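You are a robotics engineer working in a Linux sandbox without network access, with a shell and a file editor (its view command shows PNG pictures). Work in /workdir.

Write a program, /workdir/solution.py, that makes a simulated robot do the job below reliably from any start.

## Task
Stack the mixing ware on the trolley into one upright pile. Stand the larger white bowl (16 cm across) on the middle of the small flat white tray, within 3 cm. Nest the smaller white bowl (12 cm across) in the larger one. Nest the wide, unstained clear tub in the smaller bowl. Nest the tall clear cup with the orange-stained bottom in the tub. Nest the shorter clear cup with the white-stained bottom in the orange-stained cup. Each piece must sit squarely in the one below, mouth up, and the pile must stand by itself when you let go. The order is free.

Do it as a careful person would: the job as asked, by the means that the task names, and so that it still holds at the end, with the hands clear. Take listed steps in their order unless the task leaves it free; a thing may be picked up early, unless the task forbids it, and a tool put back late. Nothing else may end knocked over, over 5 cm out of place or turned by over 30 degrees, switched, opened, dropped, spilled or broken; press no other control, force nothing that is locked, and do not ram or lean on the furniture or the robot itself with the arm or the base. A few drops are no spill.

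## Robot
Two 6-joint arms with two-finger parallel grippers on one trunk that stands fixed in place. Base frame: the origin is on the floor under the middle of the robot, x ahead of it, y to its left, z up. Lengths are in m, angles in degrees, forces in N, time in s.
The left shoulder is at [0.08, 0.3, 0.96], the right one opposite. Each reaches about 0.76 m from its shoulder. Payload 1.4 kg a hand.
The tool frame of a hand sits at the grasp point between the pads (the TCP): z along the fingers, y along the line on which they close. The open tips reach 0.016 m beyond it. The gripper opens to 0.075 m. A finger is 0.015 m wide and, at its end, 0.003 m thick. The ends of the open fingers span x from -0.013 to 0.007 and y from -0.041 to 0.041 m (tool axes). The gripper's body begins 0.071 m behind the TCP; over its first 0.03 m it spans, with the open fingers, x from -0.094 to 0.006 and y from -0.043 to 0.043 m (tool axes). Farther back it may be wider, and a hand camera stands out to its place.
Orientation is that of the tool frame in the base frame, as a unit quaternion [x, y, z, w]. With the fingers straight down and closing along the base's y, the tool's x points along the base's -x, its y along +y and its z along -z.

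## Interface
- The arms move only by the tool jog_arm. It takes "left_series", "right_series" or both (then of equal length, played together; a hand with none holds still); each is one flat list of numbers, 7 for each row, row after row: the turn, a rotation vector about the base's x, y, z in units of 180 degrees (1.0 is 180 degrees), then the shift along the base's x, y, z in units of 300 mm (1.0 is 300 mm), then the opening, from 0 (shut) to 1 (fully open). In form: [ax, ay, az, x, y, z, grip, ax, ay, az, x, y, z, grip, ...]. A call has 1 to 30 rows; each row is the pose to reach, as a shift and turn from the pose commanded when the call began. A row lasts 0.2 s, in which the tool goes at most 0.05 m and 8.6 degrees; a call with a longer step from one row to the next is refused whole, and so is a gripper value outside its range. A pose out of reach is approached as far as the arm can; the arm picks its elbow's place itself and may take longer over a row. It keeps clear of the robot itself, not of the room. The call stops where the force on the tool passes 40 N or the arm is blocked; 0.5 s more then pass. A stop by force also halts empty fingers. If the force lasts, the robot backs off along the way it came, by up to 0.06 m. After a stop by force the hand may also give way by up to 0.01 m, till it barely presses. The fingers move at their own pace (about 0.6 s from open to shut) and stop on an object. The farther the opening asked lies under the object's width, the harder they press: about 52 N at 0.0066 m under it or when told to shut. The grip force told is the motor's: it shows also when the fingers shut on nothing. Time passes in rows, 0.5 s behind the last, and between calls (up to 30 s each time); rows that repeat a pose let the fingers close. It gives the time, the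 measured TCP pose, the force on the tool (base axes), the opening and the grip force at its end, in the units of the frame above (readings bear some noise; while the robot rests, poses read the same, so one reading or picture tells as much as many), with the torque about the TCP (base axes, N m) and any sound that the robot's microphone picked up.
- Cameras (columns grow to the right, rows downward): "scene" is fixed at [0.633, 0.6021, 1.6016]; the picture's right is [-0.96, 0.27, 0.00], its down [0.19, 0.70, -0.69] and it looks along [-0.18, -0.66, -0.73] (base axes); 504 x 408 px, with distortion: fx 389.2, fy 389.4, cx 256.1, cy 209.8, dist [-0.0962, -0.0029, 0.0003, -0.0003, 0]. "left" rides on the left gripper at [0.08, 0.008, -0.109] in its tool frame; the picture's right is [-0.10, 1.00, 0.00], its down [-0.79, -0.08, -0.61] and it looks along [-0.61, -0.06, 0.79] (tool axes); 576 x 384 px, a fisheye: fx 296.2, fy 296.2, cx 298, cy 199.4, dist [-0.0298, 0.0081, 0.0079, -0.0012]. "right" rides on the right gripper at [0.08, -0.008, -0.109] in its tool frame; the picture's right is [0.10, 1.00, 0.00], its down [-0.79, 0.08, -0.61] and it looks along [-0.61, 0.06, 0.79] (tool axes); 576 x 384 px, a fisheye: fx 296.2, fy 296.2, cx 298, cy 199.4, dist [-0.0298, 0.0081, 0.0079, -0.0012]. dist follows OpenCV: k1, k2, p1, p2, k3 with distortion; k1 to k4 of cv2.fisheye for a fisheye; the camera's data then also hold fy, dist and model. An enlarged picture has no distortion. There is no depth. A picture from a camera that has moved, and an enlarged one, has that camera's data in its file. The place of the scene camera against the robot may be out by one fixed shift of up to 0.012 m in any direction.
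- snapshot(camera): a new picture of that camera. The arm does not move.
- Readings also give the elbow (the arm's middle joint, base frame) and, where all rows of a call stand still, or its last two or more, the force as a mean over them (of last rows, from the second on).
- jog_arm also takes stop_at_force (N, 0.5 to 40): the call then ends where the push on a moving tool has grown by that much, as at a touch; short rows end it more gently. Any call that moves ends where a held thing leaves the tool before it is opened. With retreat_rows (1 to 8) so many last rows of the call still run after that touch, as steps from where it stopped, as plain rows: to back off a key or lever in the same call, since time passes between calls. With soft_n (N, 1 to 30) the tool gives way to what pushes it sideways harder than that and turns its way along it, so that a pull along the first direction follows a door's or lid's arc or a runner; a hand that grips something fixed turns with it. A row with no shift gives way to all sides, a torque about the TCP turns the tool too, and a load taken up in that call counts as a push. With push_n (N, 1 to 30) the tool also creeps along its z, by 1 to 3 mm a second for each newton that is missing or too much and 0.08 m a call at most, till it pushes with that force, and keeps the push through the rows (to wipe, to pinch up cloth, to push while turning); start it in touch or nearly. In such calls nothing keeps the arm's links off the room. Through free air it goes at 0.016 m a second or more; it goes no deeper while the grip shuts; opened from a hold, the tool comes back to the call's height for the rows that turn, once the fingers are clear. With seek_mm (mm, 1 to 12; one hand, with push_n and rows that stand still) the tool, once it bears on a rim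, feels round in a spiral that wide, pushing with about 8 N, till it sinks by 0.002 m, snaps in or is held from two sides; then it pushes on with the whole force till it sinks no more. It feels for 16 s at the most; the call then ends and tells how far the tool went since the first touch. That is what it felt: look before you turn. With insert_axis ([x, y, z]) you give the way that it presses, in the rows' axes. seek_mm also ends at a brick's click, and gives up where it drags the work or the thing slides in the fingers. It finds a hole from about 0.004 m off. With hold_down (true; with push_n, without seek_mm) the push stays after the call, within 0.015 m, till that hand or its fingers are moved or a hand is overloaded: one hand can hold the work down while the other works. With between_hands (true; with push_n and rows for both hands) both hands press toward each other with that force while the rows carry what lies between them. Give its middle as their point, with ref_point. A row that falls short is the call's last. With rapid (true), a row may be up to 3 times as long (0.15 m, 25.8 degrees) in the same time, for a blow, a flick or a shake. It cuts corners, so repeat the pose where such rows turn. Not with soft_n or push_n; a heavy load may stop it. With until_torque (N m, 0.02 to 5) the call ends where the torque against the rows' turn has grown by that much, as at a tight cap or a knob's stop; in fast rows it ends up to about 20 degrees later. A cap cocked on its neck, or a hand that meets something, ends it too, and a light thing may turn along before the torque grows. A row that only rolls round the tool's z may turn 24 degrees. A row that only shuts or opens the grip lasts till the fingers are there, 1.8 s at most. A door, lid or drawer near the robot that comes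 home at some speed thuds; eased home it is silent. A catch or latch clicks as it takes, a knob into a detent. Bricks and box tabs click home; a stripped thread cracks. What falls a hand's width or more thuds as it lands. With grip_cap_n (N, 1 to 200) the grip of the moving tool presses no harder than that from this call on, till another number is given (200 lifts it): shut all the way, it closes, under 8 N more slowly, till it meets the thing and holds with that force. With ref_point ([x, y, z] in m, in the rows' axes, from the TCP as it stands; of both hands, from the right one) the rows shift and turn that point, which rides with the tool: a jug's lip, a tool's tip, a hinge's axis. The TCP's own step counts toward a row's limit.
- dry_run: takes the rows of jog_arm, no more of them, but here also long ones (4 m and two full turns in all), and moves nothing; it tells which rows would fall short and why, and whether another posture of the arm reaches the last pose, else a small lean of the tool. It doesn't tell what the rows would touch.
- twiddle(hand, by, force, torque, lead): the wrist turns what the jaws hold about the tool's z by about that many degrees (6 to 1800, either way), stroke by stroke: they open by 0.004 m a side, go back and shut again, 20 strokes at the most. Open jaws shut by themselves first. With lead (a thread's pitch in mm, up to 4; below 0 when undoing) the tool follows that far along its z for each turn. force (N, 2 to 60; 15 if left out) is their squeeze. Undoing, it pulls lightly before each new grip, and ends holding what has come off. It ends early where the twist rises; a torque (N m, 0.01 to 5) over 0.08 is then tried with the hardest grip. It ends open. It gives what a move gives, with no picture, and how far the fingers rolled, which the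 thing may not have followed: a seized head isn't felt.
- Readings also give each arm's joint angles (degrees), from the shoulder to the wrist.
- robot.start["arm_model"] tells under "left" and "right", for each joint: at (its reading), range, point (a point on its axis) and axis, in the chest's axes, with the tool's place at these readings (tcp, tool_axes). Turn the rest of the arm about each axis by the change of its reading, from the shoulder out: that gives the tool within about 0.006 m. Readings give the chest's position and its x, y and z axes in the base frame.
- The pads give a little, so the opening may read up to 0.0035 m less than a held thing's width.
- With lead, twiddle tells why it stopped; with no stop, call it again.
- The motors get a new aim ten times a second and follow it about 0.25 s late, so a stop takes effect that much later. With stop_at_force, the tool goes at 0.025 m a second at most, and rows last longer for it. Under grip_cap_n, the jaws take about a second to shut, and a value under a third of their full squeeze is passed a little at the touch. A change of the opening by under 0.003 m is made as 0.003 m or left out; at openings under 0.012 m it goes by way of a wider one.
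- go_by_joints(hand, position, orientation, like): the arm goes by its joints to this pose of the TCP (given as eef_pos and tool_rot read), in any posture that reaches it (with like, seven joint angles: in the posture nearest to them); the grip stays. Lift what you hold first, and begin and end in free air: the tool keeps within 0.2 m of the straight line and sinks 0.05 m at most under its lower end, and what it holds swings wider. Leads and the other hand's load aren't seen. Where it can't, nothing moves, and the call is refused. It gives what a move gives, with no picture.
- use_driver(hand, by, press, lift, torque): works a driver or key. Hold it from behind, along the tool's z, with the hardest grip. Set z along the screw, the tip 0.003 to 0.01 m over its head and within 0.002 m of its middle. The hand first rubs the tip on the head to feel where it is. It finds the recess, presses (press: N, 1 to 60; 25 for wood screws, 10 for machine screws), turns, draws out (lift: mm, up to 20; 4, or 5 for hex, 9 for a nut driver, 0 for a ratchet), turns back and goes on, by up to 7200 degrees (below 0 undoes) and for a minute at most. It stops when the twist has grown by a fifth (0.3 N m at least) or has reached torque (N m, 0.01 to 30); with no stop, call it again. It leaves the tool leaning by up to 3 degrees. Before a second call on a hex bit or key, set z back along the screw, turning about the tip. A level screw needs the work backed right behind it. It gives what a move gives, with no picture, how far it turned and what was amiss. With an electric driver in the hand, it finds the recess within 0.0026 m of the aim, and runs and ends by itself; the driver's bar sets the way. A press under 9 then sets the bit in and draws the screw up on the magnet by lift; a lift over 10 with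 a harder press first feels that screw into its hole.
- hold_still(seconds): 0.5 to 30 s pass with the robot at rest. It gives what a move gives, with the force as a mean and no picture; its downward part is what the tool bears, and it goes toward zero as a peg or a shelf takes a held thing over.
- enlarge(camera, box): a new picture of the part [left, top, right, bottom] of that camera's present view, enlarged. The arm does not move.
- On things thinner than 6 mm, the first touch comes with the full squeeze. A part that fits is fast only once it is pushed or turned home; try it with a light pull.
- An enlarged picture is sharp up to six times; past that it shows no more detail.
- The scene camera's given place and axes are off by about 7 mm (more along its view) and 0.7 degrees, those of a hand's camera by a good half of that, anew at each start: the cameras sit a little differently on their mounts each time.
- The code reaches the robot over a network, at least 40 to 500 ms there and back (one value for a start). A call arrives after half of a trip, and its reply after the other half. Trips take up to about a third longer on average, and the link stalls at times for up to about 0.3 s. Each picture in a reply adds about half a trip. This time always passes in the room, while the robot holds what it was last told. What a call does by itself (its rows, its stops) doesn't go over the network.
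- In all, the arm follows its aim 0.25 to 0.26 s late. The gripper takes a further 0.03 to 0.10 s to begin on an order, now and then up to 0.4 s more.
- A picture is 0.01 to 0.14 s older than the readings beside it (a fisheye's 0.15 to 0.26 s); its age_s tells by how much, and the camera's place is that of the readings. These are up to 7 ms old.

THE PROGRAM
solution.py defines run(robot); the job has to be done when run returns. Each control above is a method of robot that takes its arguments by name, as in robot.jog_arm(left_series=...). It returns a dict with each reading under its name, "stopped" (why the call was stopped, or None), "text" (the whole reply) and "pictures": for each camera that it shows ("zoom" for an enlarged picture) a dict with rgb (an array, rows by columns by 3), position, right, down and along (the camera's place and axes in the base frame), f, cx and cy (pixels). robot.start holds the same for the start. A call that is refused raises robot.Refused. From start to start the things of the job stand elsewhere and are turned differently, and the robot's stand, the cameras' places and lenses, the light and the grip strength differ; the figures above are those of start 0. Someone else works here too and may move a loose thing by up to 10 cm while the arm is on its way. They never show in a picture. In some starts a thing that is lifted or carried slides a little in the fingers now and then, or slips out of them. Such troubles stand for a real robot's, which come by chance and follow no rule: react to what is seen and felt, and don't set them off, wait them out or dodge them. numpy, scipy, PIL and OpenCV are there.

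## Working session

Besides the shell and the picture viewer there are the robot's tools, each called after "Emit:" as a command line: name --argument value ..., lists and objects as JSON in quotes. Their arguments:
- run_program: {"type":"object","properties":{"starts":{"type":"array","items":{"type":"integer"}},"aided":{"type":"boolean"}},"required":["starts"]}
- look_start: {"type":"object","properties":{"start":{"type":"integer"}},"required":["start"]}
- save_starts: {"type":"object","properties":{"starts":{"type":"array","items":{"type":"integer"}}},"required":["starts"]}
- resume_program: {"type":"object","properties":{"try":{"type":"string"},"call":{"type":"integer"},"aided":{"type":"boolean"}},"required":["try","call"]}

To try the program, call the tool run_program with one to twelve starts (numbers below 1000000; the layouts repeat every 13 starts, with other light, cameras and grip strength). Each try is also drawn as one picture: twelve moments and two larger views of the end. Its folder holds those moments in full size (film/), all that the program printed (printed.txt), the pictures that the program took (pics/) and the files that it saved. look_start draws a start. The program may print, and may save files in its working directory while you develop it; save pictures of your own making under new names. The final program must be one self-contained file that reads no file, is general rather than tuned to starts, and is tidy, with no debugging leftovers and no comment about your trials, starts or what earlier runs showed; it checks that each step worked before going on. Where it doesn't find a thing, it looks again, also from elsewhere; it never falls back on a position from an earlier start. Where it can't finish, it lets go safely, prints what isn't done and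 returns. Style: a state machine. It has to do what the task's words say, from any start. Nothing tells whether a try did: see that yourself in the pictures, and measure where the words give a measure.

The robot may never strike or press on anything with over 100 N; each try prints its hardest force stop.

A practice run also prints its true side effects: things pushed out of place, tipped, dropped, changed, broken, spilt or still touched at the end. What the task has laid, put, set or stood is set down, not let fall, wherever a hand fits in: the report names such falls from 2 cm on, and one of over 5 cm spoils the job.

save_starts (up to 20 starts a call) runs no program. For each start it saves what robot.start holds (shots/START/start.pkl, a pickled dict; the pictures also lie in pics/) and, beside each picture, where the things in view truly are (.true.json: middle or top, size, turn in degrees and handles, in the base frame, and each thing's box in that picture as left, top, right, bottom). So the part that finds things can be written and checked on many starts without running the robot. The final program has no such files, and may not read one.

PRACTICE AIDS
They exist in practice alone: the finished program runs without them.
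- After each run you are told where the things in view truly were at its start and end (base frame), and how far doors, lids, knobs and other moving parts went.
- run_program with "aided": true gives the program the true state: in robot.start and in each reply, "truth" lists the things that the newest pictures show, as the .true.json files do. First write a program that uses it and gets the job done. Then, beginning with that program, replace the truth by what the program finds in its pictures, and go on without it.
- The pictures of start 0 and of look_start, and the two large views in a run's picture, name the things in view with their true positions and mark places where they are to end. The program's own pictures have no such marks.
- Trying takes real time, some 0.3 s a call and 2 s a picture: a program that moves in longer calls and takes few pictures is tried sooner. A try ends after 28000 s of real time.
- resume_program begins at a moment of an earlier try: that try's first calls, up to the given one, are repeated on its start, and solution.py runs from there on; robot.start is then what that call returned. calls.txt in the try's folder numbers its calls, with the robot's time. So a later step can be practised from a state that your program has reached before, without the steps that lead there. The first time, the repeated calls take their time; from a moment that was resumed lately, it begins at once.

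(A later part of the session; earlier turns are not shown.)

View /workdir/v/m0.png

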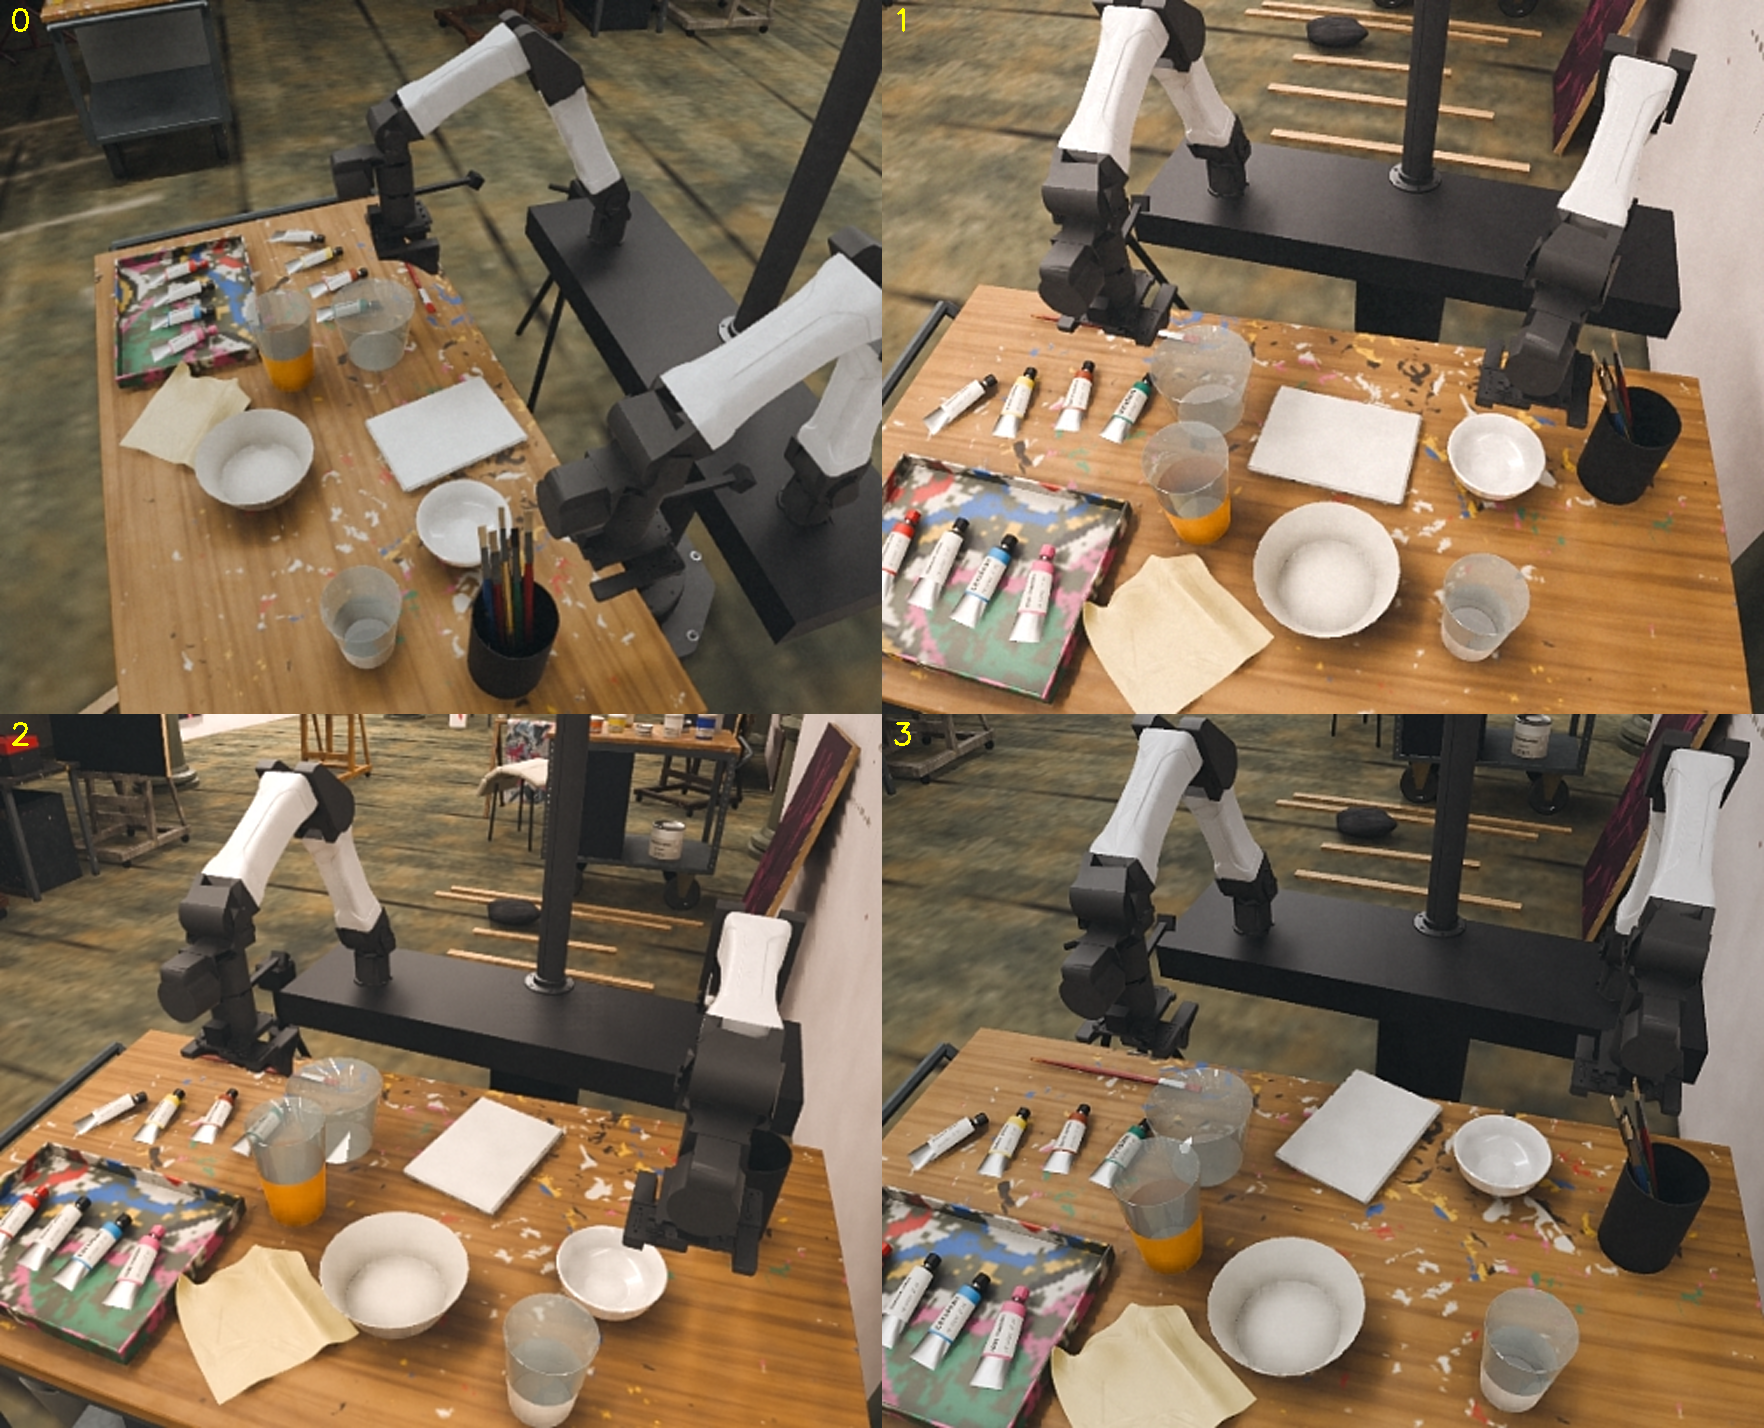

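View /workdir/v/m1.png

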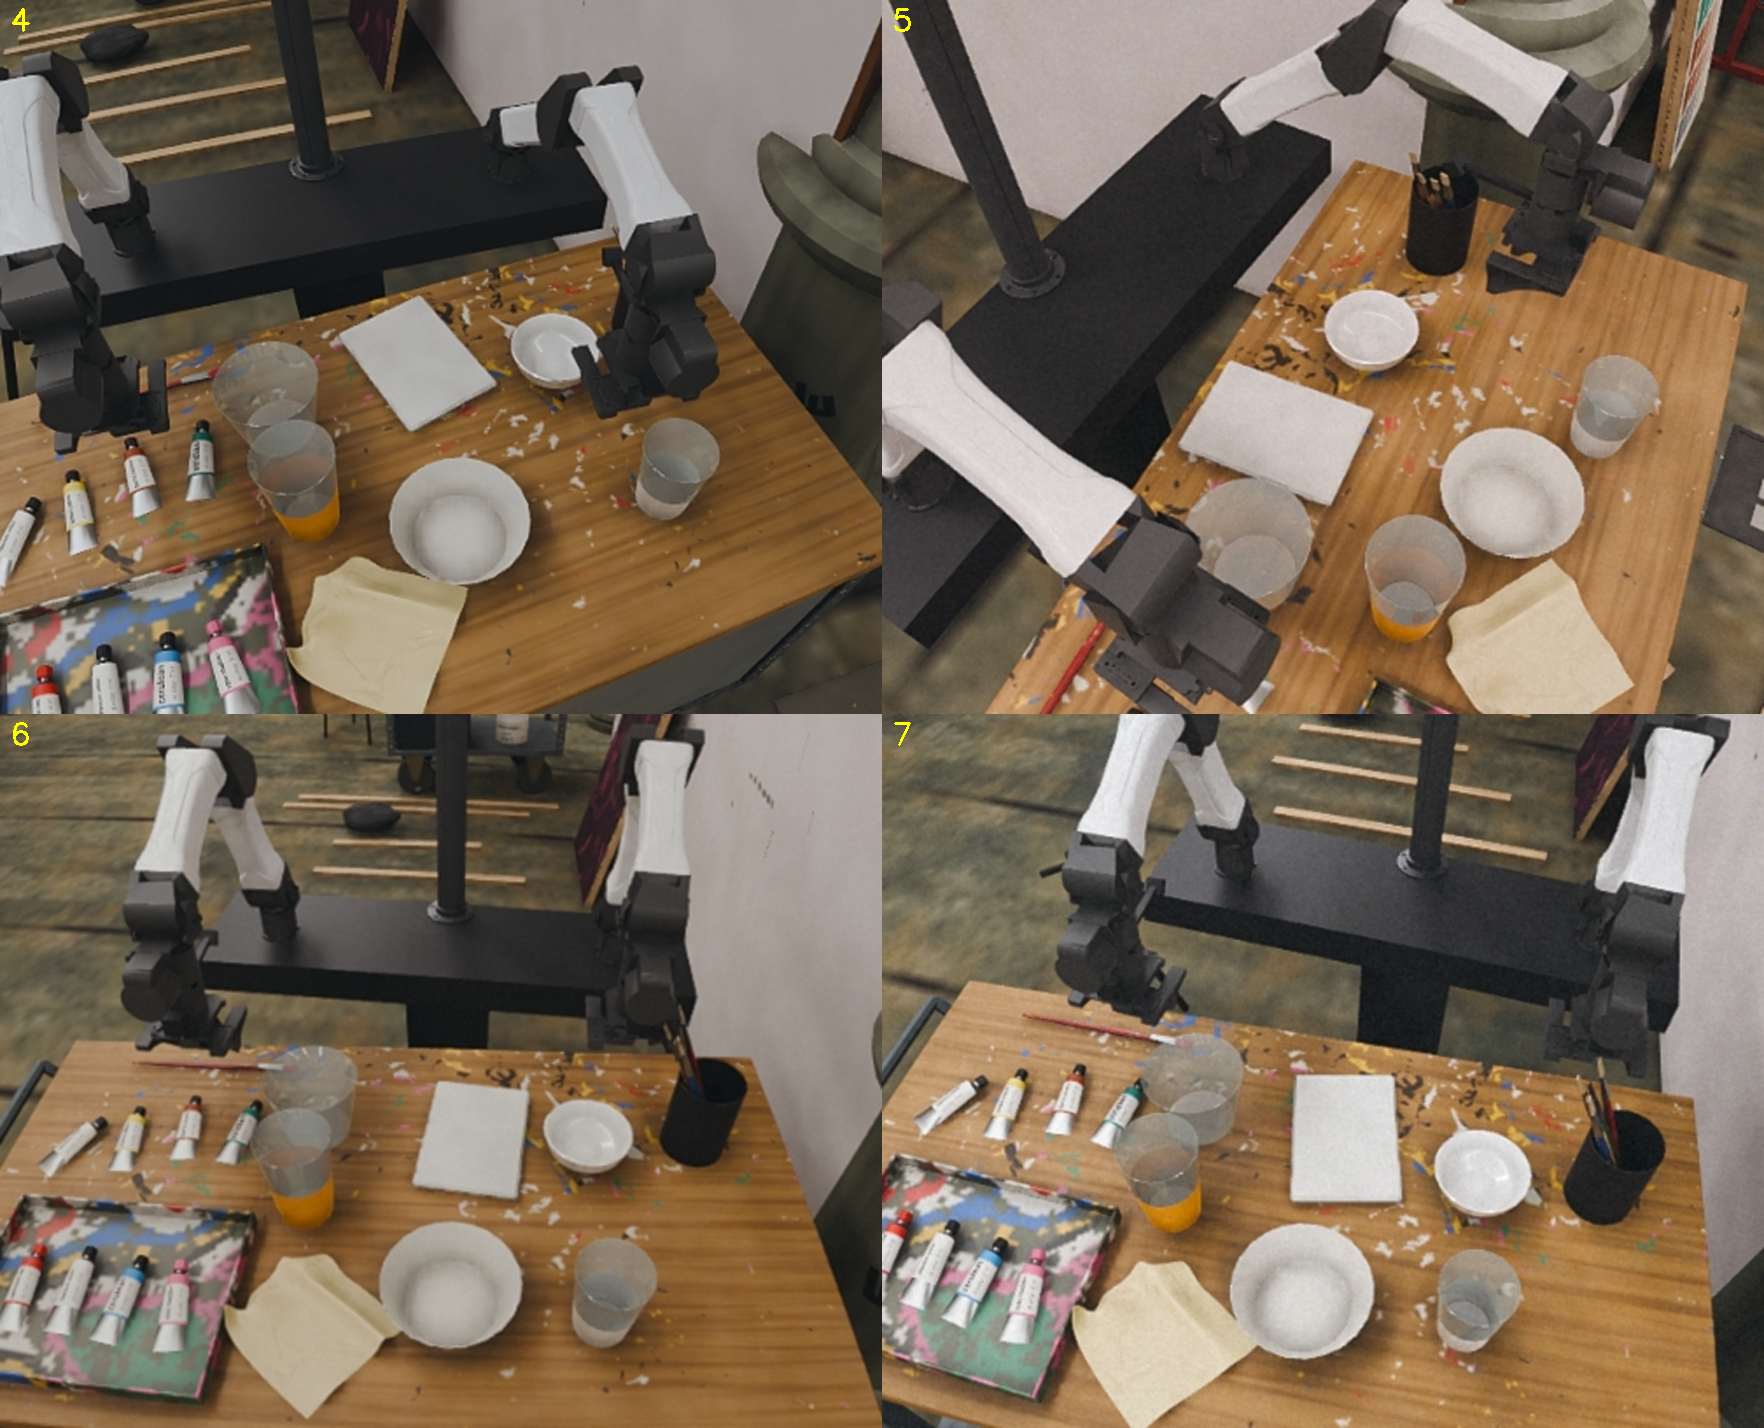

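View /workdir/v/m2.png

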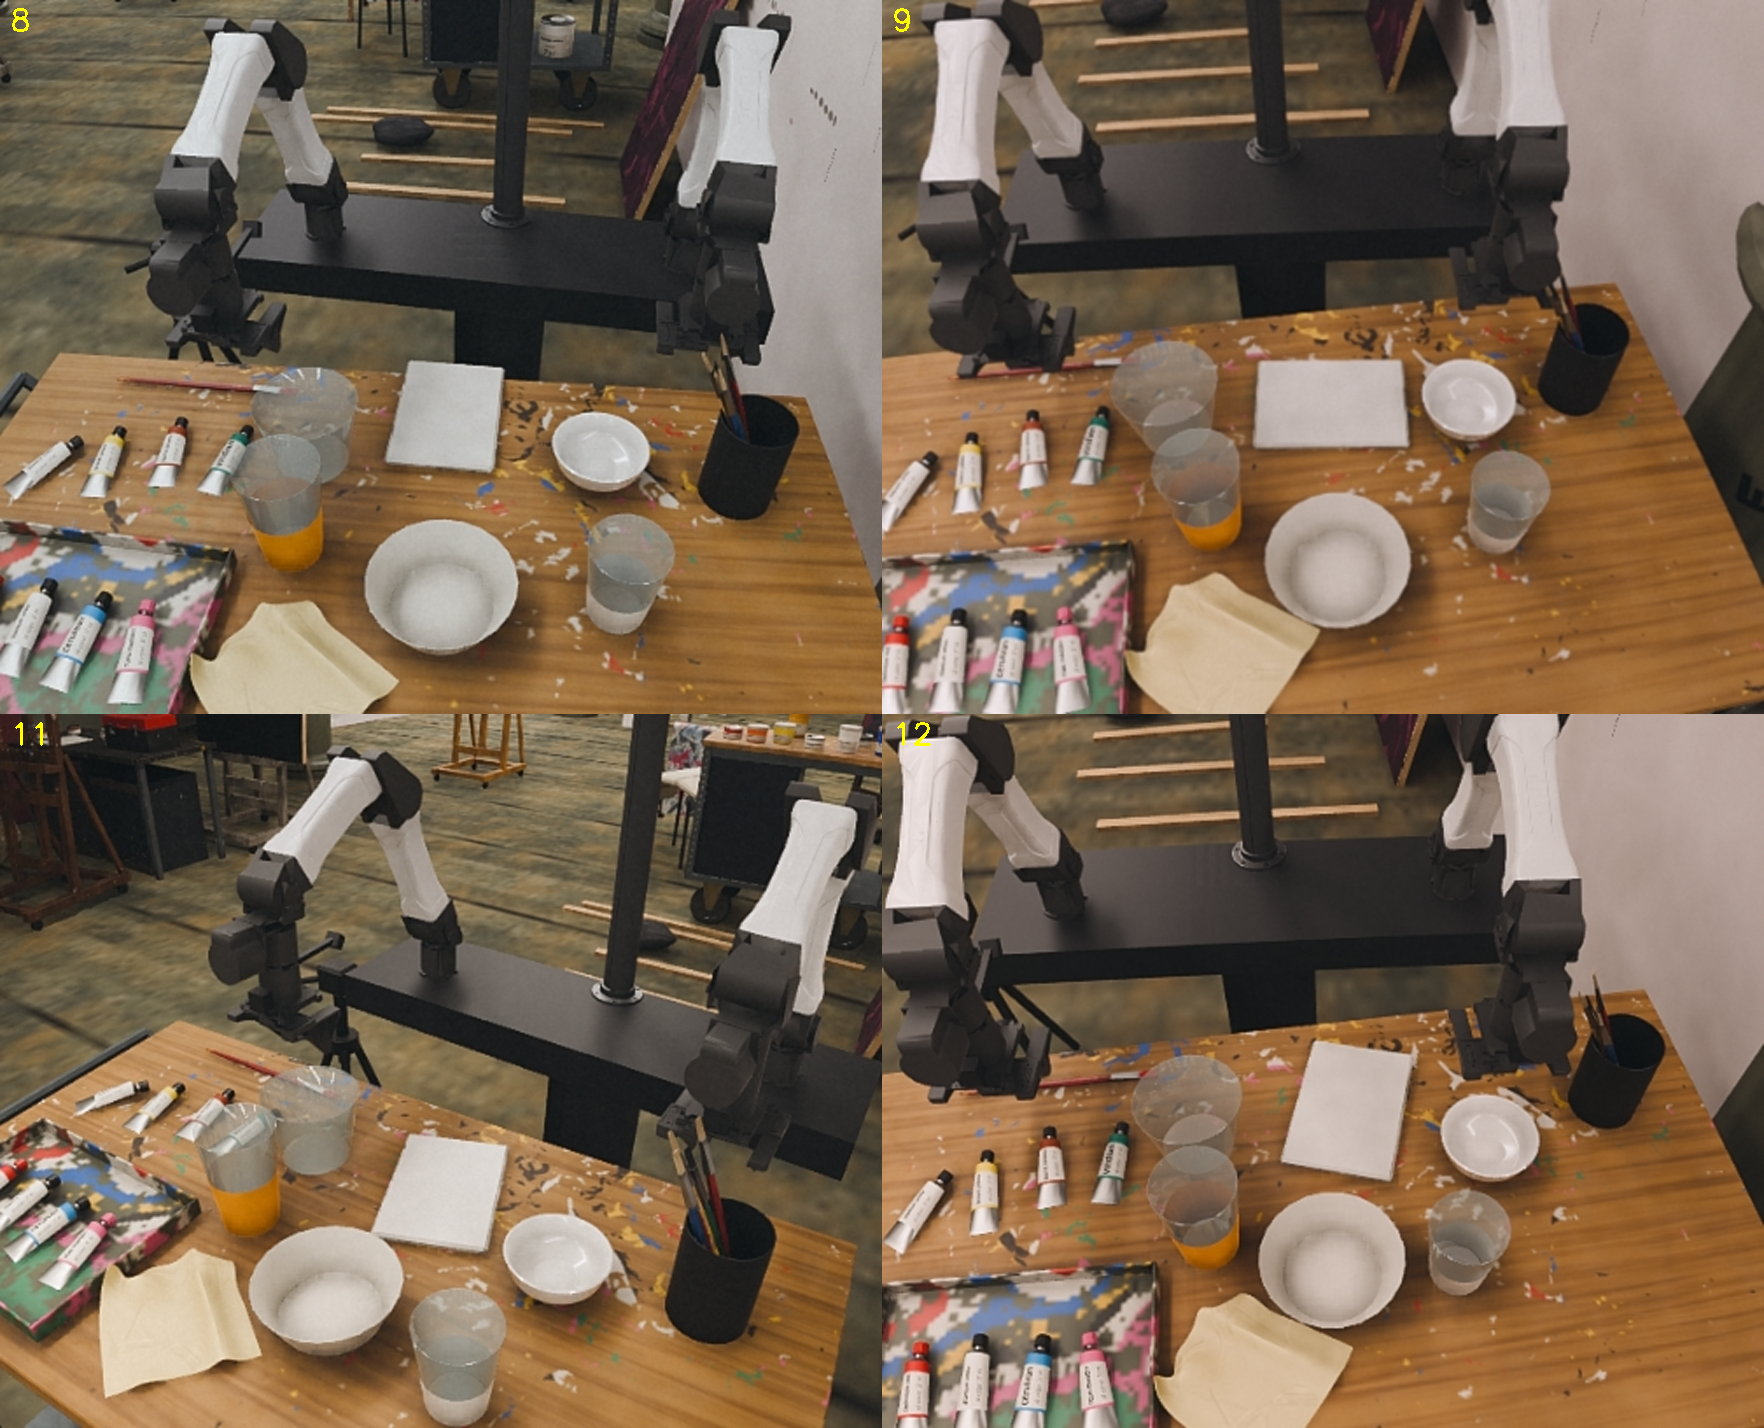

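```bash
cd /workdir; python3 -c "
import json,pickle
for i in [0,1,2,3,4,5,6,7,8,9,11,12,13,14,15,16,17,18,19]:
    t=json.load(open(f'shots/{i}/pics/000_scene.true.json'))['things']
    d=pickle.load(open(f'shots/{i}/start.pkl','rb'))
    print(i,d['left_eef_pos'],d['right_eef_pos'],d['pictures']['scene']['position'],d['pictures']['scene']['f'],d['pictures']['left']['f'])
    print('   ',' | '.join('%s %.3f %.3f h%.3f d%.3f y%d'%(o['name'].split()[-1],o['centre'][0],o['centre'][1],o['size'][2],o['size'][0],o['yaw']) for o in t if 'brush' != o['name'].split()[-1] and 'tube' not in o['name']), t[0]['foot_top_z'])
"
```

```text
0 [0.3074, 0.3023, 0.8855] [0.3988, -0.3006, 0.8852] [0.633  0.6021 1.6016] 389.2 296.2
    bowl 0.728 0.017 h0.051 d0.160 y-8 | tray 0.458 0.014 h0.012 d0.200 y-168 | dish 0.484 0.186 h0.046 d0.120 y174 | tub 0.520 -0.180 h0.101 d0.130 y90 | cup 0.660 -0.160 h0.140 d0.094 y90 | cup 0.632 0.289 h0.110 d0.086 y163 | tin 0.484 0.353 h0.125 d0.090 y90 [0.8, 0.851]
1 [0.3894, 0.2221, 0.8867] [0.398, -0.3006, 0.8844] [1.0103 0.128  1.5947] 419.6 296.2
    bowl 0.670 0.038 h0.051 d0.160 y84 | tray 0.480 0.000 h0.012 d0.200 y90 | dish 0.470 0.200 h0.046 d0.120 y90 | tub 0.470 -0.180 h0.101 d0.130 y90 | cup 0.629 -0.130 h0.140 d0.094 y-31 | cup 0.685 0.205 h0.110 d0.086 y-35 | tin 0.434 0.353 h0.125 d0.090 y90 [0.8, 0.851]
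2 [0.4974, 0.299, 0.8835] [0.3972, -0.3026, 0.8842] [1.0911 0.2531 1.4538] 408.3 296.2
    bowl 0.637 0.012 h0.051 d0.160 y19 | tray 0.373 0.027 h0.012 d0.200 y167 | dish 0.547 0.230 h0.046 d0.120 y-112 | tub 0.426 -0.173 h0.101 d0.130 y-173 | cup 0.560 -0.160 h0.140 d0.094 y90 | cup 0.700 0.197 h0.110 d0.086 y-122 | tin 0.384 0.353 h0.125 d0.090 y89 [0.8, 0.851]
3 [0.3079, 0.3004, 0.8848] [0.3991, -0.2995, 0.884] [1.096  0.1751 1.538 ] 433.6 296.2
    bowl 0.710 0.000 h0.051 d0.160 y90 | tray 0.416 -0.005 h0.012 d0.200 y164 | dish 0.428 0.178 h0.046 d0.120 y100 | tub 0.520 -0.180 h0.101 d0.130 y90 | cup 0.660 -0.160 h0.140 d0.094 y90 | cup 0.702 0.236 h0.110 d0.086 y-94 | tin 0.484 0.353 h0.125 d0.090 y90 [0.8, 0.851]
4 [0.4978, 0.2983, 0.8672] [0.3983, -0.2997, 0.8855] [ 1.0062 -0.0507  1.6278] 432.0 296.2
    bowl 0.633 0.056 h0.051 d0.160 y162 | tray 0.360 0.069 h0.012 d0.200 y-162 | dish 0.420 0.250 h0.046 d0.120 y90 | tub 0.420 -0.130 h0.101 d0.130 y90 | cup 0.560 -0.110 h0.140 d0.094 y90 | cup 0.649 0.309 h0.110 d0.086 y-129 | tin 0.384 0.403 h0.125 d0.090 y90 | tray 0.718 -0.321 h0.025 d0.320 y93 [0.8, 0.851]
5 [0.4965, 0.3005, 0.8852] [0.3984, -0.3036, 0.8855] [ 0.6614 -0.4262  1.6581] 463.4 296.2
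    bowl 0.628 0.028 h0.051 d0.160 y-94 | tray 0.345 -0.015 h0.012 d0.200 y-173 | dish 0.382 0.156 h0.046 d0.120 y83 | tub 0.420 -0.180 h0.101 d0.130 y90 | cup 0.582 -0.136 h0.140 d0.094 y-99 | cup 0.687 0.174 h0.110 d0.086 y7 | tin 0.384 0.353 h0.125 d0.090 y90 [0.8, 0.851]
6 [0.308, 0.3, 0.8864] [0.3972, -0.3002, 0.8856] [1.1417 0.1394 1.5708] 409.6 296.2
    bowl 0.721 0.092 h0.051 d0.160 y124 | tray 0.463 0.095 h0.012 d0.200 y-2 | dish 0.470 0.250 h0.046 d0.120 y90 | tub 0.470 -0.130 h0.101 d0.130 y90 | cup 0.610 -0.110 h0.140 d0.094 y90 | cup 0.726 0.266 h0.110 d0.086 y-168 | tin 0.434 0.403 h0.125 d0.090 y90 [0.8, 0.851]
7 [0.3059, 0.2978, 0.8848] [0.3979, -0.3007, 0.8844] [1.0635 0.1521 1.6818] 451.2 296.2
    bowl 0.734 0.033 h0.051 d0.160 y-85 | tray 0.494 0.016 h0.012 d0.200 y-163 | dish 0.520 0.200 h0.046 d0.120 y90 | tub 0.520 -0.180 h0.101 d0.130 y90 | cup 0.660 -0.160 h0.140 d0.094 y90 | cup 0.705 0.218 h0.110 d0.086 y-113 | tin 0.484 0.353 h0.125 d0.090 y90 [0.8, 0.851]
8 [0.306, 0.2994, 0.8853] [0.3976, -0.3008, 0.8848] [1.1586 0.1152 1.5328] 441.2 296.2
    bowl 0.705 0.023 h0.051 d0.160 y173 | tray 0.411 -0.023 h0.012 d0.200 y-177 | dish 0.476 0.181 h0.046 d0.120 y-9 | tub 0.520 -0.180 h0.101 d0.130 y90 | cup 0.660 -0.160 h0.140 d0.094 y90 | cup 0.676 0.209 h0.110 d0.086 y-119 | tin 0.484 0.353 h0.125 d0.090 y90 [0.8, 0.851]
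9 [0.3083, 0.298, 0.8849] [0.3942, -0.3001, 0.8843] [1.0313 0.046  1.6374] 437.5 296.2
    bowl 0.684 0.070 h0.051 d0.160 y-86 | tray 0.444 0.074 h0.012 d0.200 y-92 | dish 0.470 0.250 h0.046 d0.120 y90 | tub 0.470 -0.130 h0.101 d0.130 y90 | cup 0.614 -0.077 h0.140 d0.094 y88 | cup 0.637 0.260 h0.110 d0.086 y-59 | tin 0.434 0.403 h0.125 d0.090 y90 [0.8, 0.851]
11 [0.3064, 0.298, 0.8847] [0.3971, -0.3015, 0.8844] [1.0997 0.4348 1.4727] 445.7 296.2
    bowl 0.714 0.017 h0.051 d0.160 y95 | tray 0.486 0.008 h0.012 d0.200 y23 | dish 0.536 0.194 h0.046 d0.120 y-90 | tub 0.520 -0.180 h0.101 d0.130 y90 | cup 0.660 -0.160 h0.140 d0.094 y90 | cup 0.725 0.188 h0.110 d0.086 y-110 | tin 0.484 0.353 h0.125 d0.090 y90 [0.8, 0.851]
12 [0.3978, 0.2982, 0.885] [0.3972, -0.303, 0.8842] [1.0099 0.0705 1.6468] 447.5 296.2
    bowl 0.657 0.081 h0.051 d0.160 y4 | tray 0.428 0.117 h0.012 d0.200 y-15 | dish 0.506 0.282 h0.046 d0.120 y0 | tub 0.470 -0.080 h0.101 d0.130 y90 | cup 0.610 -0.060 h0.140 d0.094 y90 | cup 0.659 0.224 h0.110 d0.086 y-5 | tin 0.434 0.453 h0.125 d0.090 y90 [0.8, 0.851]
13 [0.3074, 0.3022, 0.8856] [0.3988, -0.3007, 0.8852] [ 1.0735 -0.0145  1.6438] 430.3 296.2
    bowl 0.728 0.017 h0.051 d0.160 y-8 | tray 0.458 0.014 h0.012 d0.200 y-168 | dish 0.484 0.186 h0.046 d0.120 y174 | tub 0.520 -0.180 h0.101 d0.130 y90 | cup 0.660 -0.160 h0.140 d0.094 y90 | cup 0.632 0.289 h0.110 d0.086 y163 | tin 0.484 0.353 h0.125 d0.090 y90 [0.8, 0.851]
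14 [0.3892, 0.2203, 0.886] [0.3979, -0.303, 0.8844] [0.9343 0.0437 1.6727] 440.3 296.2
    bowl 0.670 0.038 h0.051 d0.160 y84 | tray 0.480 0.000 h0.012 d0.200 y90 | dish 0.470 0.200 h0.046 d0.120 y90 | tub 0.470 -0.180 h0.101 d0.130 y90 | cup 0.629 -0.130 h0.140 d0.094 y-31 | cup 0.685 0.205 h0.110 d0.086 y-35 | tin 0.434 0.353 h0.125 d0.090 y90 [0.8, 0.851]
15 [0.4975, 0.301, 0.8836] [0.397, -0.3029, 0.8842] [ 0.6777 -0.4182  1.6745] 470.7 296.2
    bowl 0.637 0.012 h0.051 d0.160 y19 | tray 0.373 0.027 h0.012 d0.200 y167 | dish 0.547 0.230 h0.046 d0.120 y-112 | tub 0.426 -0.173 h0.101 d0.130 y-173 | cup 0.560 -0.160 h0.140 d0.094 y90 | cup 0.700 0.197 h0.110 d0.086 y-122 | tin 0.384 0.352 h0.125 d0.090 y89 [0.8, 0.851]
16 [0.3083, 0.301, 0.8851] [0.3994, -0.2999, 0.8844] [ 1.0383 -0.2011  1.5923] 416.0 296.2
    bowl 0.710 0.000 h0.051 d0.160 y90 | tray 0.416 -0.005 h0.012 d0.200 y164 | dish 0.428 0.178 h0.046 d0.120 y100 | tub 0.520 -0.180 h0.101 d0.130 y90 | cup 0.660 -0.160 h0.140 d0.094 y90 | cup 0.702 0.236 h0.110 d0.086 y-94 | tin 0.484 0.353 h0.125 d0.090 y90 [0.8, 0.851]
17 [0.4998, 0.2974, 0.8709] [0.3984, -0.2999, 0.8854] [ 0.9471 -0.1688  1.6509] 426.8 296.2
    bowl 0.633 0.056 h0.051 d0.160 y162 | tray 0.360 0.069 h0.012 d0.200 y-162 | dish 0.420 0.250 h0.046 d0.120 y90 | tub 0.420 -0.130 h0.101 d0.130 y90 | cup 0.560 -0.110 h0.140 d0.094 y90 | cup 0.649 0.309 h0.110 d0.086 y-129 | tin 0.384 0.403 h0.125 d0.090 y90 [0.8, 0.851]
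18 [0.4977, 0.3021, 0.8892] [0.3985, -0.3019, 0.8857] [ 0.8648 -0.2016  1.6613] 415.2 296.2
    bowl 0.628 0.028 h0.051 d0.160 y-94 | tray 0.345 -0.015 h0.012 d0.200 y-173 | dish 0.382 0.156 h0.046 d0.120 y83 | tub 0.420 -0.180 h0.101 d0.130 y90 | cup 0.582 -0.136 h0.140 d0.094 y-99 | cup 0.687 0.174 h0.110 d0.086 y7 | tin 0.384 0.353 h0.125 d0.090 y90 [0.8, 0.851]
19 [0.3077, 0.2997, 0.8847] [0.3967, -0.3012, 0.8846] [1.163  0.3289 1.4528] 428.5 296.2
    bowl 0.721 0.092 h0.051 d0.160 y124 | tray 0.463 0.095 h0.012 d0.200 y-2 | dish 0.470 0.250 h0.046 d0.120 y90 | tub 0.470 -0.130 h0.101 d0.130 y90 | cup 0.610 -0.110 h0.140 d0.094 y90 | cup 0.726 0.266 h0.110 d0.086 y-168 | tin 0.434 0.403 h0.125 d0.090 y90 [0.8, 0.851]
```

```bash
cd /workdir; mkdir -p src
cat > src/kin.py <<'E'
import numpy as np
from scipy.spatial.transform import Rotation as Rot
SIDE={'left':1.0,'right':-1.0}
def ik(hand,p,R):
    """p (...,3), R (...,3,3) -> joints dict"""
    s=SIDE[hand]
    W=p+R@np.array([-0.0440,0,-0.1665])
    d=W-np.array([0.06,0.3*s,0.96])
    yaw=np.arctan2(d[...,1],d[...,0])
    er=np.stack([np.cos(yaw),np.sin(yaw),0*yaw],-1); et=np.stack([-np.sin(yaw),np.cos(yaw),0*yaw],-1)
    z=R[...,2]
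    side=np.arcsin(np.clip((z*et).sum(-1),-1,1))
    pitch=np.arctan2((z*er).sum(-1),-z[...,2])
    r=np.hypot(d[...,0],d[...,1])-0.02-0.0740*np.sin(pitch); h=d[...,2]+0.0740*np.cos(pitch)
    L=np.hypot(r,h); a,b=0.264,0.2522
    bend=np.arccos(np.clip((L*L-a*a-b*b)/(2*a*b),-1,1))
    sh=np.arctan2(r,h)-np.arctan2(b*np.sin(bend),a+b*np.cos(bend))
    wr=np.pi-pitch-sh-bend
    x0=-(er*np.cos(pitch)[...,None]+np.array([0,0,1.])*np.sin(pitch)[...,None])
    roll=np.arctan2((np.cross(x0,R[...,0])*z).sum(-1),(x0*R[...,0]).sum(-1))
    return np.degrees(np.stack([yaw,sh,bend,wr,side,roll],-1)),L
E
cat > t_kin.py <<'E'
import sys,pickle; sys.path.insert(0,'src')
from kin import *
d=pickle.load(open('shots/0/start.pkl','rb'))
def fk(m,q):
    R=np.array(m['tool_axes']).T; p=np.array(m['tcp'])
    for i in range(6,-1,-1):
        ax=np.array(m['axis'][i]); 
        if not ax.any(): continue
        Q=Rot.from_rotvec(ax/np.linalg.norm(ax)*np.radians(q[i]-m['at'][i])).as_matrix(); c=np.array(m['point'][i])
        p=Q@(p-c)+c; R=Q@R
    return p+[0,0,.9601],R
rng=np.random.default_rng(0)
np.set_printoptions(precision=2,suppress=True)
for h in ('left','right'):
    m=d['arm_model'][h]
    for k in range(5):
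        q=np.array(m['at'])+rng.uniform(-30,30,7)*(k>0); q[2]=0
        p,R=fk(m,q); j,L=ik(h,p,R)
        print(h,q[[0,1,3,4,5,6]],j)
E
python3 t_kin.py
```

```text
left [ -0.25   7.82 118.15  53.55  90.33  -0.25] [  0.25   7.8  104.35  67.37   0.32   0.25]
left [ 13.52  10.44 137.1   23.71 111.77 -28.23] [-13.53  10.4  123.31  37.55  21.77  28.22]
left [ 13.53 -11.64 120.64  41.53  85.69 -28.55] [-13.52 -11.66 106.83  55.36  -4.32  28.56]
left [-22.79  18.06 125.07  46.57 120.16  28.6 ] [ 22.76  18.03 111.29  60.4   30.15 -28.64]
left [ 10.88  16.85 111.49  31.66 103.62   1.27] [-10.89  16.81  97.71  45.47  13.62  -1.28]
right [-0.28 26.7  93.2  59.65 89.6  -0.31] [-0.28 26.69 79.39 73.47  0.4  -0.31]
right [  5.38  16.97 116.62  43.28  96.99 -25.27] [  5.38  16.94 102.83  57.1   -6.99 -25.26]
right [ 19.68  43.93 115.79  33.16  79.77 -21.29] [ 19.67  43.88 102.03  46.97  10.23 -21.3 ]
right [ -3.26  44.48  66.32  53.92  71.51 -24.86] [ -3.27  44.47  52.51  67.74  18.49 -24.87]
right [  4.54  14.62  75.17  86.18  81.51 -23.98] [  4.53  14.65  61.3  100.02   8.5  -23.98]
```

```bash
cd /workdir; cat > src/explore_base.py <<'E'
import pickle,time
np.set_printoptions(precision=4,suppress=True)
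LOG=[]
def project(cam,P):
    d=np.asarray(P,float)-cam['position']
    x,y,z=d@cam['right'],d@cam['down'],d@cam['along']
    k=cam.get('dist')
    if cam.get('model')=='fisheye':
        r=np.hypot(x,y)+1e-12; t=np.arctan2(r,z); t2=t*t
        s=t*(1+t2*(k[0]+t2*(k[1]+t2*(k[2]+t2*k[3]))))/r
        u,v=x*s,y*s
    else:
        u,v=x/z,y/z
        if k is not None:
            r2=u*u+v*v; s=1+r2*(k[0]+r2*(k[1]+r2*k[4]))
            u,v=u*s+2*k[2]*u*v+k[3]*(r2+2*u*u),v*s+k[2]*(r2+2*v*v)+2*k[3]*u*v
    return np.stack([cam['cx']+cam['f']*u,cam['cy']+cam.get('fy',cam['f'])*v],-1)
def toolR(yaw,tilt,roll):
    return (Rot.from_euler('z',yaw,degrees=True)*Rot.from_euler('y',180-tilt,degrees=True)*Rot.from_euler('z',roll,degrees=True)).as_matrix()
class X:
    def __init__(s,robot):
        s.r=robot; s.last=dict(robot.start); s.grip={'left':1.,'right':1.}
        s.cmd={h:s.pose(h) for h in SIDE}; s.truth={}
        s.take(robot.start,'start')
    def take(s,rep,tag):
        s.last.update({k:v for k,v in rep.items()})
        LOG.append((tag,rep,dict(s.cmd)))
        return rep
    def pose(s,h):
        return np.array(s.last[h+'_eef_pos']),Rot.from_quat(s.last[h+'_tool_rot']).as_matrix()
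    def move(s,goals,grip=None,speed=0.04,hold=1,tag='move',**kw):
        n=1
        D={}
        for h,(p,R) in goals.items():
            dp=np.array(p)-s.cmd[h][0]; dr=Rot.from_matrix(R@s.cmd[h][1].T).as_rotvec()
            D[h]=(dp,dr); n=max(n,int(np.ceil(np.linalg.norm(dp)/speed)),int(np.ceil(np.degrees(np.linalg.norm(dr))/7.5)))
        a={}
        for h,(dp,dr) in D.items():
            if grip is not None: s.grip[h]=grip
            rows=[]
            for t in list(np.arange(1,n+1)/n)+[1.]*hold: rows+=[*(dr*t/np.pi),*(dp*t/.3),s.grip[h]]
            a[h+'_series']=[float(v) for v in rows]
            s.cmd[h]=(np.array(goals[h][0],float),goals[h][1])
        rep=s.take(s.r.jog_arm(**a,**kw),tag)
        for h in goals:
            p,R=s.pose(h)
            print(tag,h,'t',rep['time'],'pos',p,'err mm',np.round((p-s.cmd[h][0])*1e3,1),'deg',np.round(np.degrees(Rot.from_matrix(R@s.cmd[h][1].T).as_rotvec()),1),'F',rep[h+'_contact_force'],'w',rep[h+'_grip_width'],rep[h+'_gripper_force'],rep['stopped'],list(rep['pictures']))
        return rep
    def snap(s,c,tag='snap'): return s.take(s.r.snapshot(camera=c),tag)
    def zoom(s,c,box,tag='zoom'): return s.take(s.r.enlarge(camera=c,box=[int(b) for b in box]),tag)
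    def zoom_at(s,P,rad,tag='zoom'):
        cam=s.r.start['pictures']['scene']; uv=project(cam,P); w=rad*cam['f']/np.linalg.norm(np.array(P)-cam['position'])
        return s.zoom('scene',[max(0,uv[0]-w),max(0,uv[1]-w),min(504,uv[0]+w),min(408,uv[1]+w)],tag)
    def save(s): pickle.dump(LOG,open('log.pkl','wb'))
def things(rep):
    T=rep['truth']
    if isinstance(T,dict): T=T.get('things',T)
    out={}
    for o in T:
        n={'mixing bowl':'bowl','weighing dish':'dish','clear tub':'tub','brush tin':'tin'}.get(o['name'])
        if o['name']=='mixing cup': n='tall' if max(o['size'])>0.125 else 'short'
        if o['name']=='mixing tray' and o['size'][0]<0.25: n='tray'
        if n: out[n]=o
    return out
E
cat > src/e1.py <<'E'
def run(robot):
    x=X(robot)
    print(type(robot.start['truth']),str(robot.start['truth'])[:300])
    T=things(robot.start)
    x.zoom('left',[180,100,420,340],'fingers')
    x.zoom_at(x.pose('right')[0]+[0,0,.08],.16,'hand')
    rep=x.move({h:(x.pose(h)[0]+[0,0,.16],x.pose(h)[1]) for h in SIDE})
    print(rep['text']); print([k for k in rep])
    x.move({h:([0.27,0.3*SIDE[h],1.1],toolR(0,35,0)) for h in SIDE})
    x.snap('scene')
    for n in ('bowl','dish','tub','tall','short','tray'):
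        rep=x.zoom_at(T[n]['centre'],.11,n)
    print(rep['text'],{k:v for k,v in rep['pictures']['zoom'].items() if k!='rgb'},rep['pictures']['zoom']['rgb'].shape)
    c=np.array(T['tub']['centre'])
    x.move({'right':([c[0]-.02,c[1]-.06,0.98],toolR(15,25,0))})
    x.snap('right','tubview')
    x.zoom_at(x.pose('right')[0]+[-.04,0,.06],.16,'hand')
    x.move({'right':([c[0]-.02,c[1]-.06,0.98],toolR(15,25,90))})
    x.snap('right','tubview')
    x.zoom_at(x.pose('right')[0]+[-.04,0,.06],.16,'hand')
    x.move({'right':([c[0]-.02,c[1]-.06,0.98],toolR(15,25,90))},grip=0,hold=4)
    x.zoom('right',[180,100,420,340],'fingers')
    x.zoom_at(x.pose('right')[0]+[-.02,0,.04],.08,'hand')
    x.save()
E
cat src/kin.py src/explore_base.py src/e1.py > solution.py
```

```text
(no output)
```

Emit:
run_program --starts '[13]' --aided true

```text
start 13: the program ran to its end; ended at 14 s after 20 calls; force stops 0; side effects: none; picture: runs/002_start13/film.png
truly, at the start (base frame, m): mixing bowl middle [0.728, 0.017, 0.826], turned -8.0 degrees; mixing tray middle [0.458, 0.014, 0.806], turned -168.0 degrees; weighing dish middle [0.484, 0.186, 0.823], turned 174.0 degrees; clear tub middle [0.52, -0.18, 0.85], turned 90.0 degrees; mixing cup middle [0.66, -0.16, 0.87], turned 90.0 degrees; mixing cup middle [0.632, 0.289, 0.855], turned 163.0 degrees; flat brush middle [0.417, -0.376, 0.805], turned 94.0 degrees; flat brush middle [0.461, 0.336, 0.912], turned -96.0 degrees; paint tube middle [0.548, -0.284, 0.812], turned 173.0 degrees; flat brush middle [0.472, 0.338, 0.896], turned -95.0 degrees; paint tube middle [0.55, -0.364, 0.812], turned -171.0 degrees; round brush middle [0.482, 0.331, 0.906], turned -94.0 degrees; brush tin middle [0.484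, 0.353, 0.862], turned 90.0 degrees; flat brush middle [0.493, 0.336, 0.898], turned -93.0 degrees; flat brush middle [0.504, 0.335, 0.905], turned -92.0 degrees; paint tube middle [0.582, -0.442, 0.812], turned -173.0 degrees
truly, at the end (base frame, m): mixing bowl middle [0.728, 0.017, 0.826], turned -8.0 degrees; mixing tray middle [0.458, 0.014, 0.806], turned -168.0 degrees; weighing dish middle [0.484, 0.186, 0.823], turned 174.0 degrees; clear tub middle [0.52, -0.18, 0.85], turned 90.0 degrees; mixing cup middle [0.66, -0.16, 0.87], turned 90.0 degrees; mixing cup middle [0.632, 0.289, 0.855], turned 163.0 degrees; paint tube middle [0.548, -0.284, 0.812], turned 173.0 degrees; paint tube middle [0.55, -0.364, 0.812], turned -171.0 degrees; flat brush middle [0.417, -0.376, 0.805], turned 94.0 degrees; paint tube middle [0.582, -0.442, 0.812], turned -173.0 degrees; flat brush middle [0.461, 0.336, 0.912], turned -96.0 degrees; flat brush middle [0.472, 0.338, 0.896], turned -95.0 degrees; round brush middle [0.482, 0.331, 0.906], turned -94.0 degrees; flat brush middle [0.493, 0.336, 0.898], turned -93.0 degrees; flat brush middle [0.504, 0.335, 0.905], turned -92.0 degrees; paint tube middle [0.604, -0.52, 0.812], turned 151.0 degrees
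: 0.0
left_joint angles: [-0.3, 4.7, 0.0, 86.9, 87.6, 90.3, -0.3]
left_elbow: [0.102, 0.3001, 1.2229]
left hand out of reach, approached as far as the arm can: row 5 (row 5: joint 4 at its end (1 is at the shoulder); short by 0.01 m and 0.0 degrees)
right_eef_pos: [0.404, -0.3012, 1.0095]
right_tool_rot: [0.0, 1.0, 0.004, 0.02]
right_contact_force: [1.3, -0.7, -0.9]
right_torque: [0.03, -0.2, -0.01]
right_grip_width: 0.0751
right_gripper_force: 0.0
right_joint angles: [-0.4, 25.0, 0.0, 66.8, 85.9, 89.6, -0.4]
right_elbow: [0.192, -0.301, 1.1988]
right hand out of reach, approached as far as the arm can: row 5 (row 5: joint 4 at its end (1 is at the shoulder); short by 0.033 m and 0.0 degrees)
left joints allow a turn about the tool's z of: [120.0, -120.0]
right joints allow a turn about the tool's z of: [120.0, -120.0]
chest position: [-0.0002, -0.0001, 0.96]
chest axes: [[1.0, 0.0, 0.0], [0.0, 1.0, 0.0], [0.0, 0.0, 1.0]]
['stopped', 'text', 'time', 'left_eef_pos', 'left_tool_rot', 'left_contact_force', 'left_torque', 'left_grip_width', 'left_gripper_force', 'left_joint angles', 'left_elbow', 'left hand out of reach, approached as far as the arm can', 'right_eef_pos', 'right_tool_rot', 'right_contact_force', 'right_torque', 'right_grip_width', 'right_gripper_force', 'right_joint angles', 'right_elbow', 'right hand out of reach, approached as far as the arm can', "left joints allow a turn about the tool's z of", "right joints allow a turn about the tool's z of", 'chest position', 'chest axes', 'truth', 'pictures']
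move left t 4.0 pos [0.2691 0.3002 1.0908] err mm [-0.9  0.2 -9.2] deg [0.3 0.2 0.2] F [0.3, 0.0, 2.2] w 0.0751 0.0 None []
move right t 4.0 pos [ 0.2674 -0.2992  1.0685] err mm [ -2.6   0.8 -31.5] deg [-0.1 -0.2  0.1] F [-0.6, -1.0, -0.7] w 0.0751 0.0 None []
4.48 times; it has an f, cx and cy of its own {'position': array([ 1.0735, -0.0145,  1.6438]), 'right': array([0.0969, 0.9953, 0.    ]), 'down': array([ 0.7913, -0.077 , -0.6066]), 'along': array([-0.6038,  0.0588, -0.795 ]), 'f': 1925.6, 'cx': 313.1, 'cy': 169.3, 'age_s': 0.117} (408, 504, 3)
move right t 7.3 pos [ 0.5003 -0.243   0.9475] err mm [  0.3  -3.  -32.5] deg [-0.2 -1.1 -0.7] F [-2.8, 0.0, -0.8] w 0.0751 0.1 None []
move right t 10.9 pos [ 0.5001 -0.2398  0.9421] err mm [  0.1   0.2 -37.9] deg [-0.7  0.8  0.3] F [4.7, 0.4, 1.4] w 0.0751 0.0 None []
move right t 13.4 pos [ 0.4989 -0.2398  0.9428] err mm [ -1.1   0.2 -37.2] deg [-0.5  0.5  0.1] F [1.6, 0.9, -0.3] w 0.0 35.8 None []
```

```bash
cd /workdir; ls runs/002_start13 runs/002_start13/pics runs/002_start13/film | head -70; cat runs/002_start13/calls.txt | cut -c1-150; head -c 900 runs/002_start13/printed.txt
cat > mont.py <<'E'
import sys,cv2,numpy as np
def mont(ims,out,cols=3,w=None):
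    ims=[cv2.imread(i) if isinstance(i,str) else i for i in ims]
    if w: ims=[cv2.resize(i,(w,int(i.shape[0]*w/i.shape[1])),interpolation=cv2.INTER_AREA if w<i.shape[1] else cv2.INTER_CUBIC) for i in ims]
    H=max(i.shape[0] for i in ims);W=max(i.shape[1] for i in ims)
    rows=(len(ims)+cols-1)//cols; M=np.zeros((H*rows,W*cols,3),np.uint8)
    for k,i in enumerate(ims): M[k//cols*H:k//cols*H+i.shape[0],k%cols*W:k%cols*W+i.shape[1]]=i
    cv2.imwrite(out,M)
if __name__=='__main__': mont(sys.argv[3:],sys.argv[1],int(sys.argv[2]))
E
python3 mont.py v/a.png 3 $(ls runs/002_start13/pics/*.png | grep -v 000_)
```

```text
runs/002_start13:
calls.txt
film
film.png
log.pkl
pics
printed.txt
solution.py

runs/002_start13/film:
00_0s.png
01_0s.png
02_4s.png
03_4s.png
04_4s.png
05_4s.png
06_11s.png
07_11s.png
08_11s.png
09_11s.png
10_14s.png
11_14s.png

runs/002_start13/pics:
000_left.json
000_left.png
000_right.json
000_right.png
000_scene.json
000_scene.png
001_zoom.json
001_zoom.png
002_zoom.json
002_zoom.png
005_scene.json
005_scene.png
006_zoom.json
006_zoom.png
007_zoom.json
007_zoom.png
008_zoom.json
008_zoom.png
009_zoom.json
009_zoom.png
010_zoom.json
010_zoom.png
011_zoom.json
011_zoom.png
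013_right.json
013_right.png
014_zoom.json
014_zoom.png
017_right.json
017_right.png
018_zoom.json
018_zoom.png
020_zoom.json
020_zoom.png
021_zoom.json
021_zoom.png
1 0.1 s enlarge
2 0.3 s enlarge
3 2.1 s jog_arm
4 4.0 s jog_arm
5 4.1 s snapshot
6 4.2 s enlarge
7 4.4 s enlarge
8 4.5 s enlarge
9 4.7 s enlarge
10 4.9 s enlarge
11 5.0 s enlarge
12 7.3 s jog_arm
13 7.4 s snapshot
14 7.6 s enlarge
15 10.9 s jog_arm
16 11.0 s snapshot
17 11.2 s enlarge
18 13.4 s jog_arm
19 13.6 s enlarge
20 13.7 s enlarge
<class 'list'> [{'name': 'mixing bowl', 'centre': [0.728, 0.017, 0.826], 'size': [0.16, 0.152, 0.051], 'yaw': -8.0, 'tilt': 0, 'foot_top_z': [0.8, 0.851]}, {'name': 'mixing tray', 'centre': [0.458, 0.014, 0.806], 'size': [0.2, 0.14, 0.012], 'yaw': -168.0, 'tilt': 0, 'foot_top_z': [0.8, 0.812]}, {'name': 'weighing 
move left t 2.1 pos [0.3078 0.3026 1.0354] err mm [  0.4   0.4 -10.2] deg [ 0.  -0.3 -0.1] F [1.4, 0.6, 0.5] w 0.0751 0.0 None []
move right t 2.1 pos [ 0.404  -0.3012  1.0095] err mm [  5.2  -0.5 -35.7] deg [-0.  -1.8 -0. ] F [1.3, -0.7, -0.9] w 0.0751 0.0 None []
time: 2.1
left_eef_pos: [0.3078, 0.3026, 1.0354]
left_tool_rot: [0.001, 1.0, 0.003, 0.007]
left_contact_force: [1.4, 0.6, 0.5]
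left_torque: [-0.03, 0.02, -0.02]
left_grip_width: 0.0751
left_gripper_force: 0.0
left_joint angles: [-0.3, 4.7, 0.0, 86.9, 87.6, 90.3, -0.3]
left_elbow: [0.102, 0.3001, 1.2229]
left hand out
```

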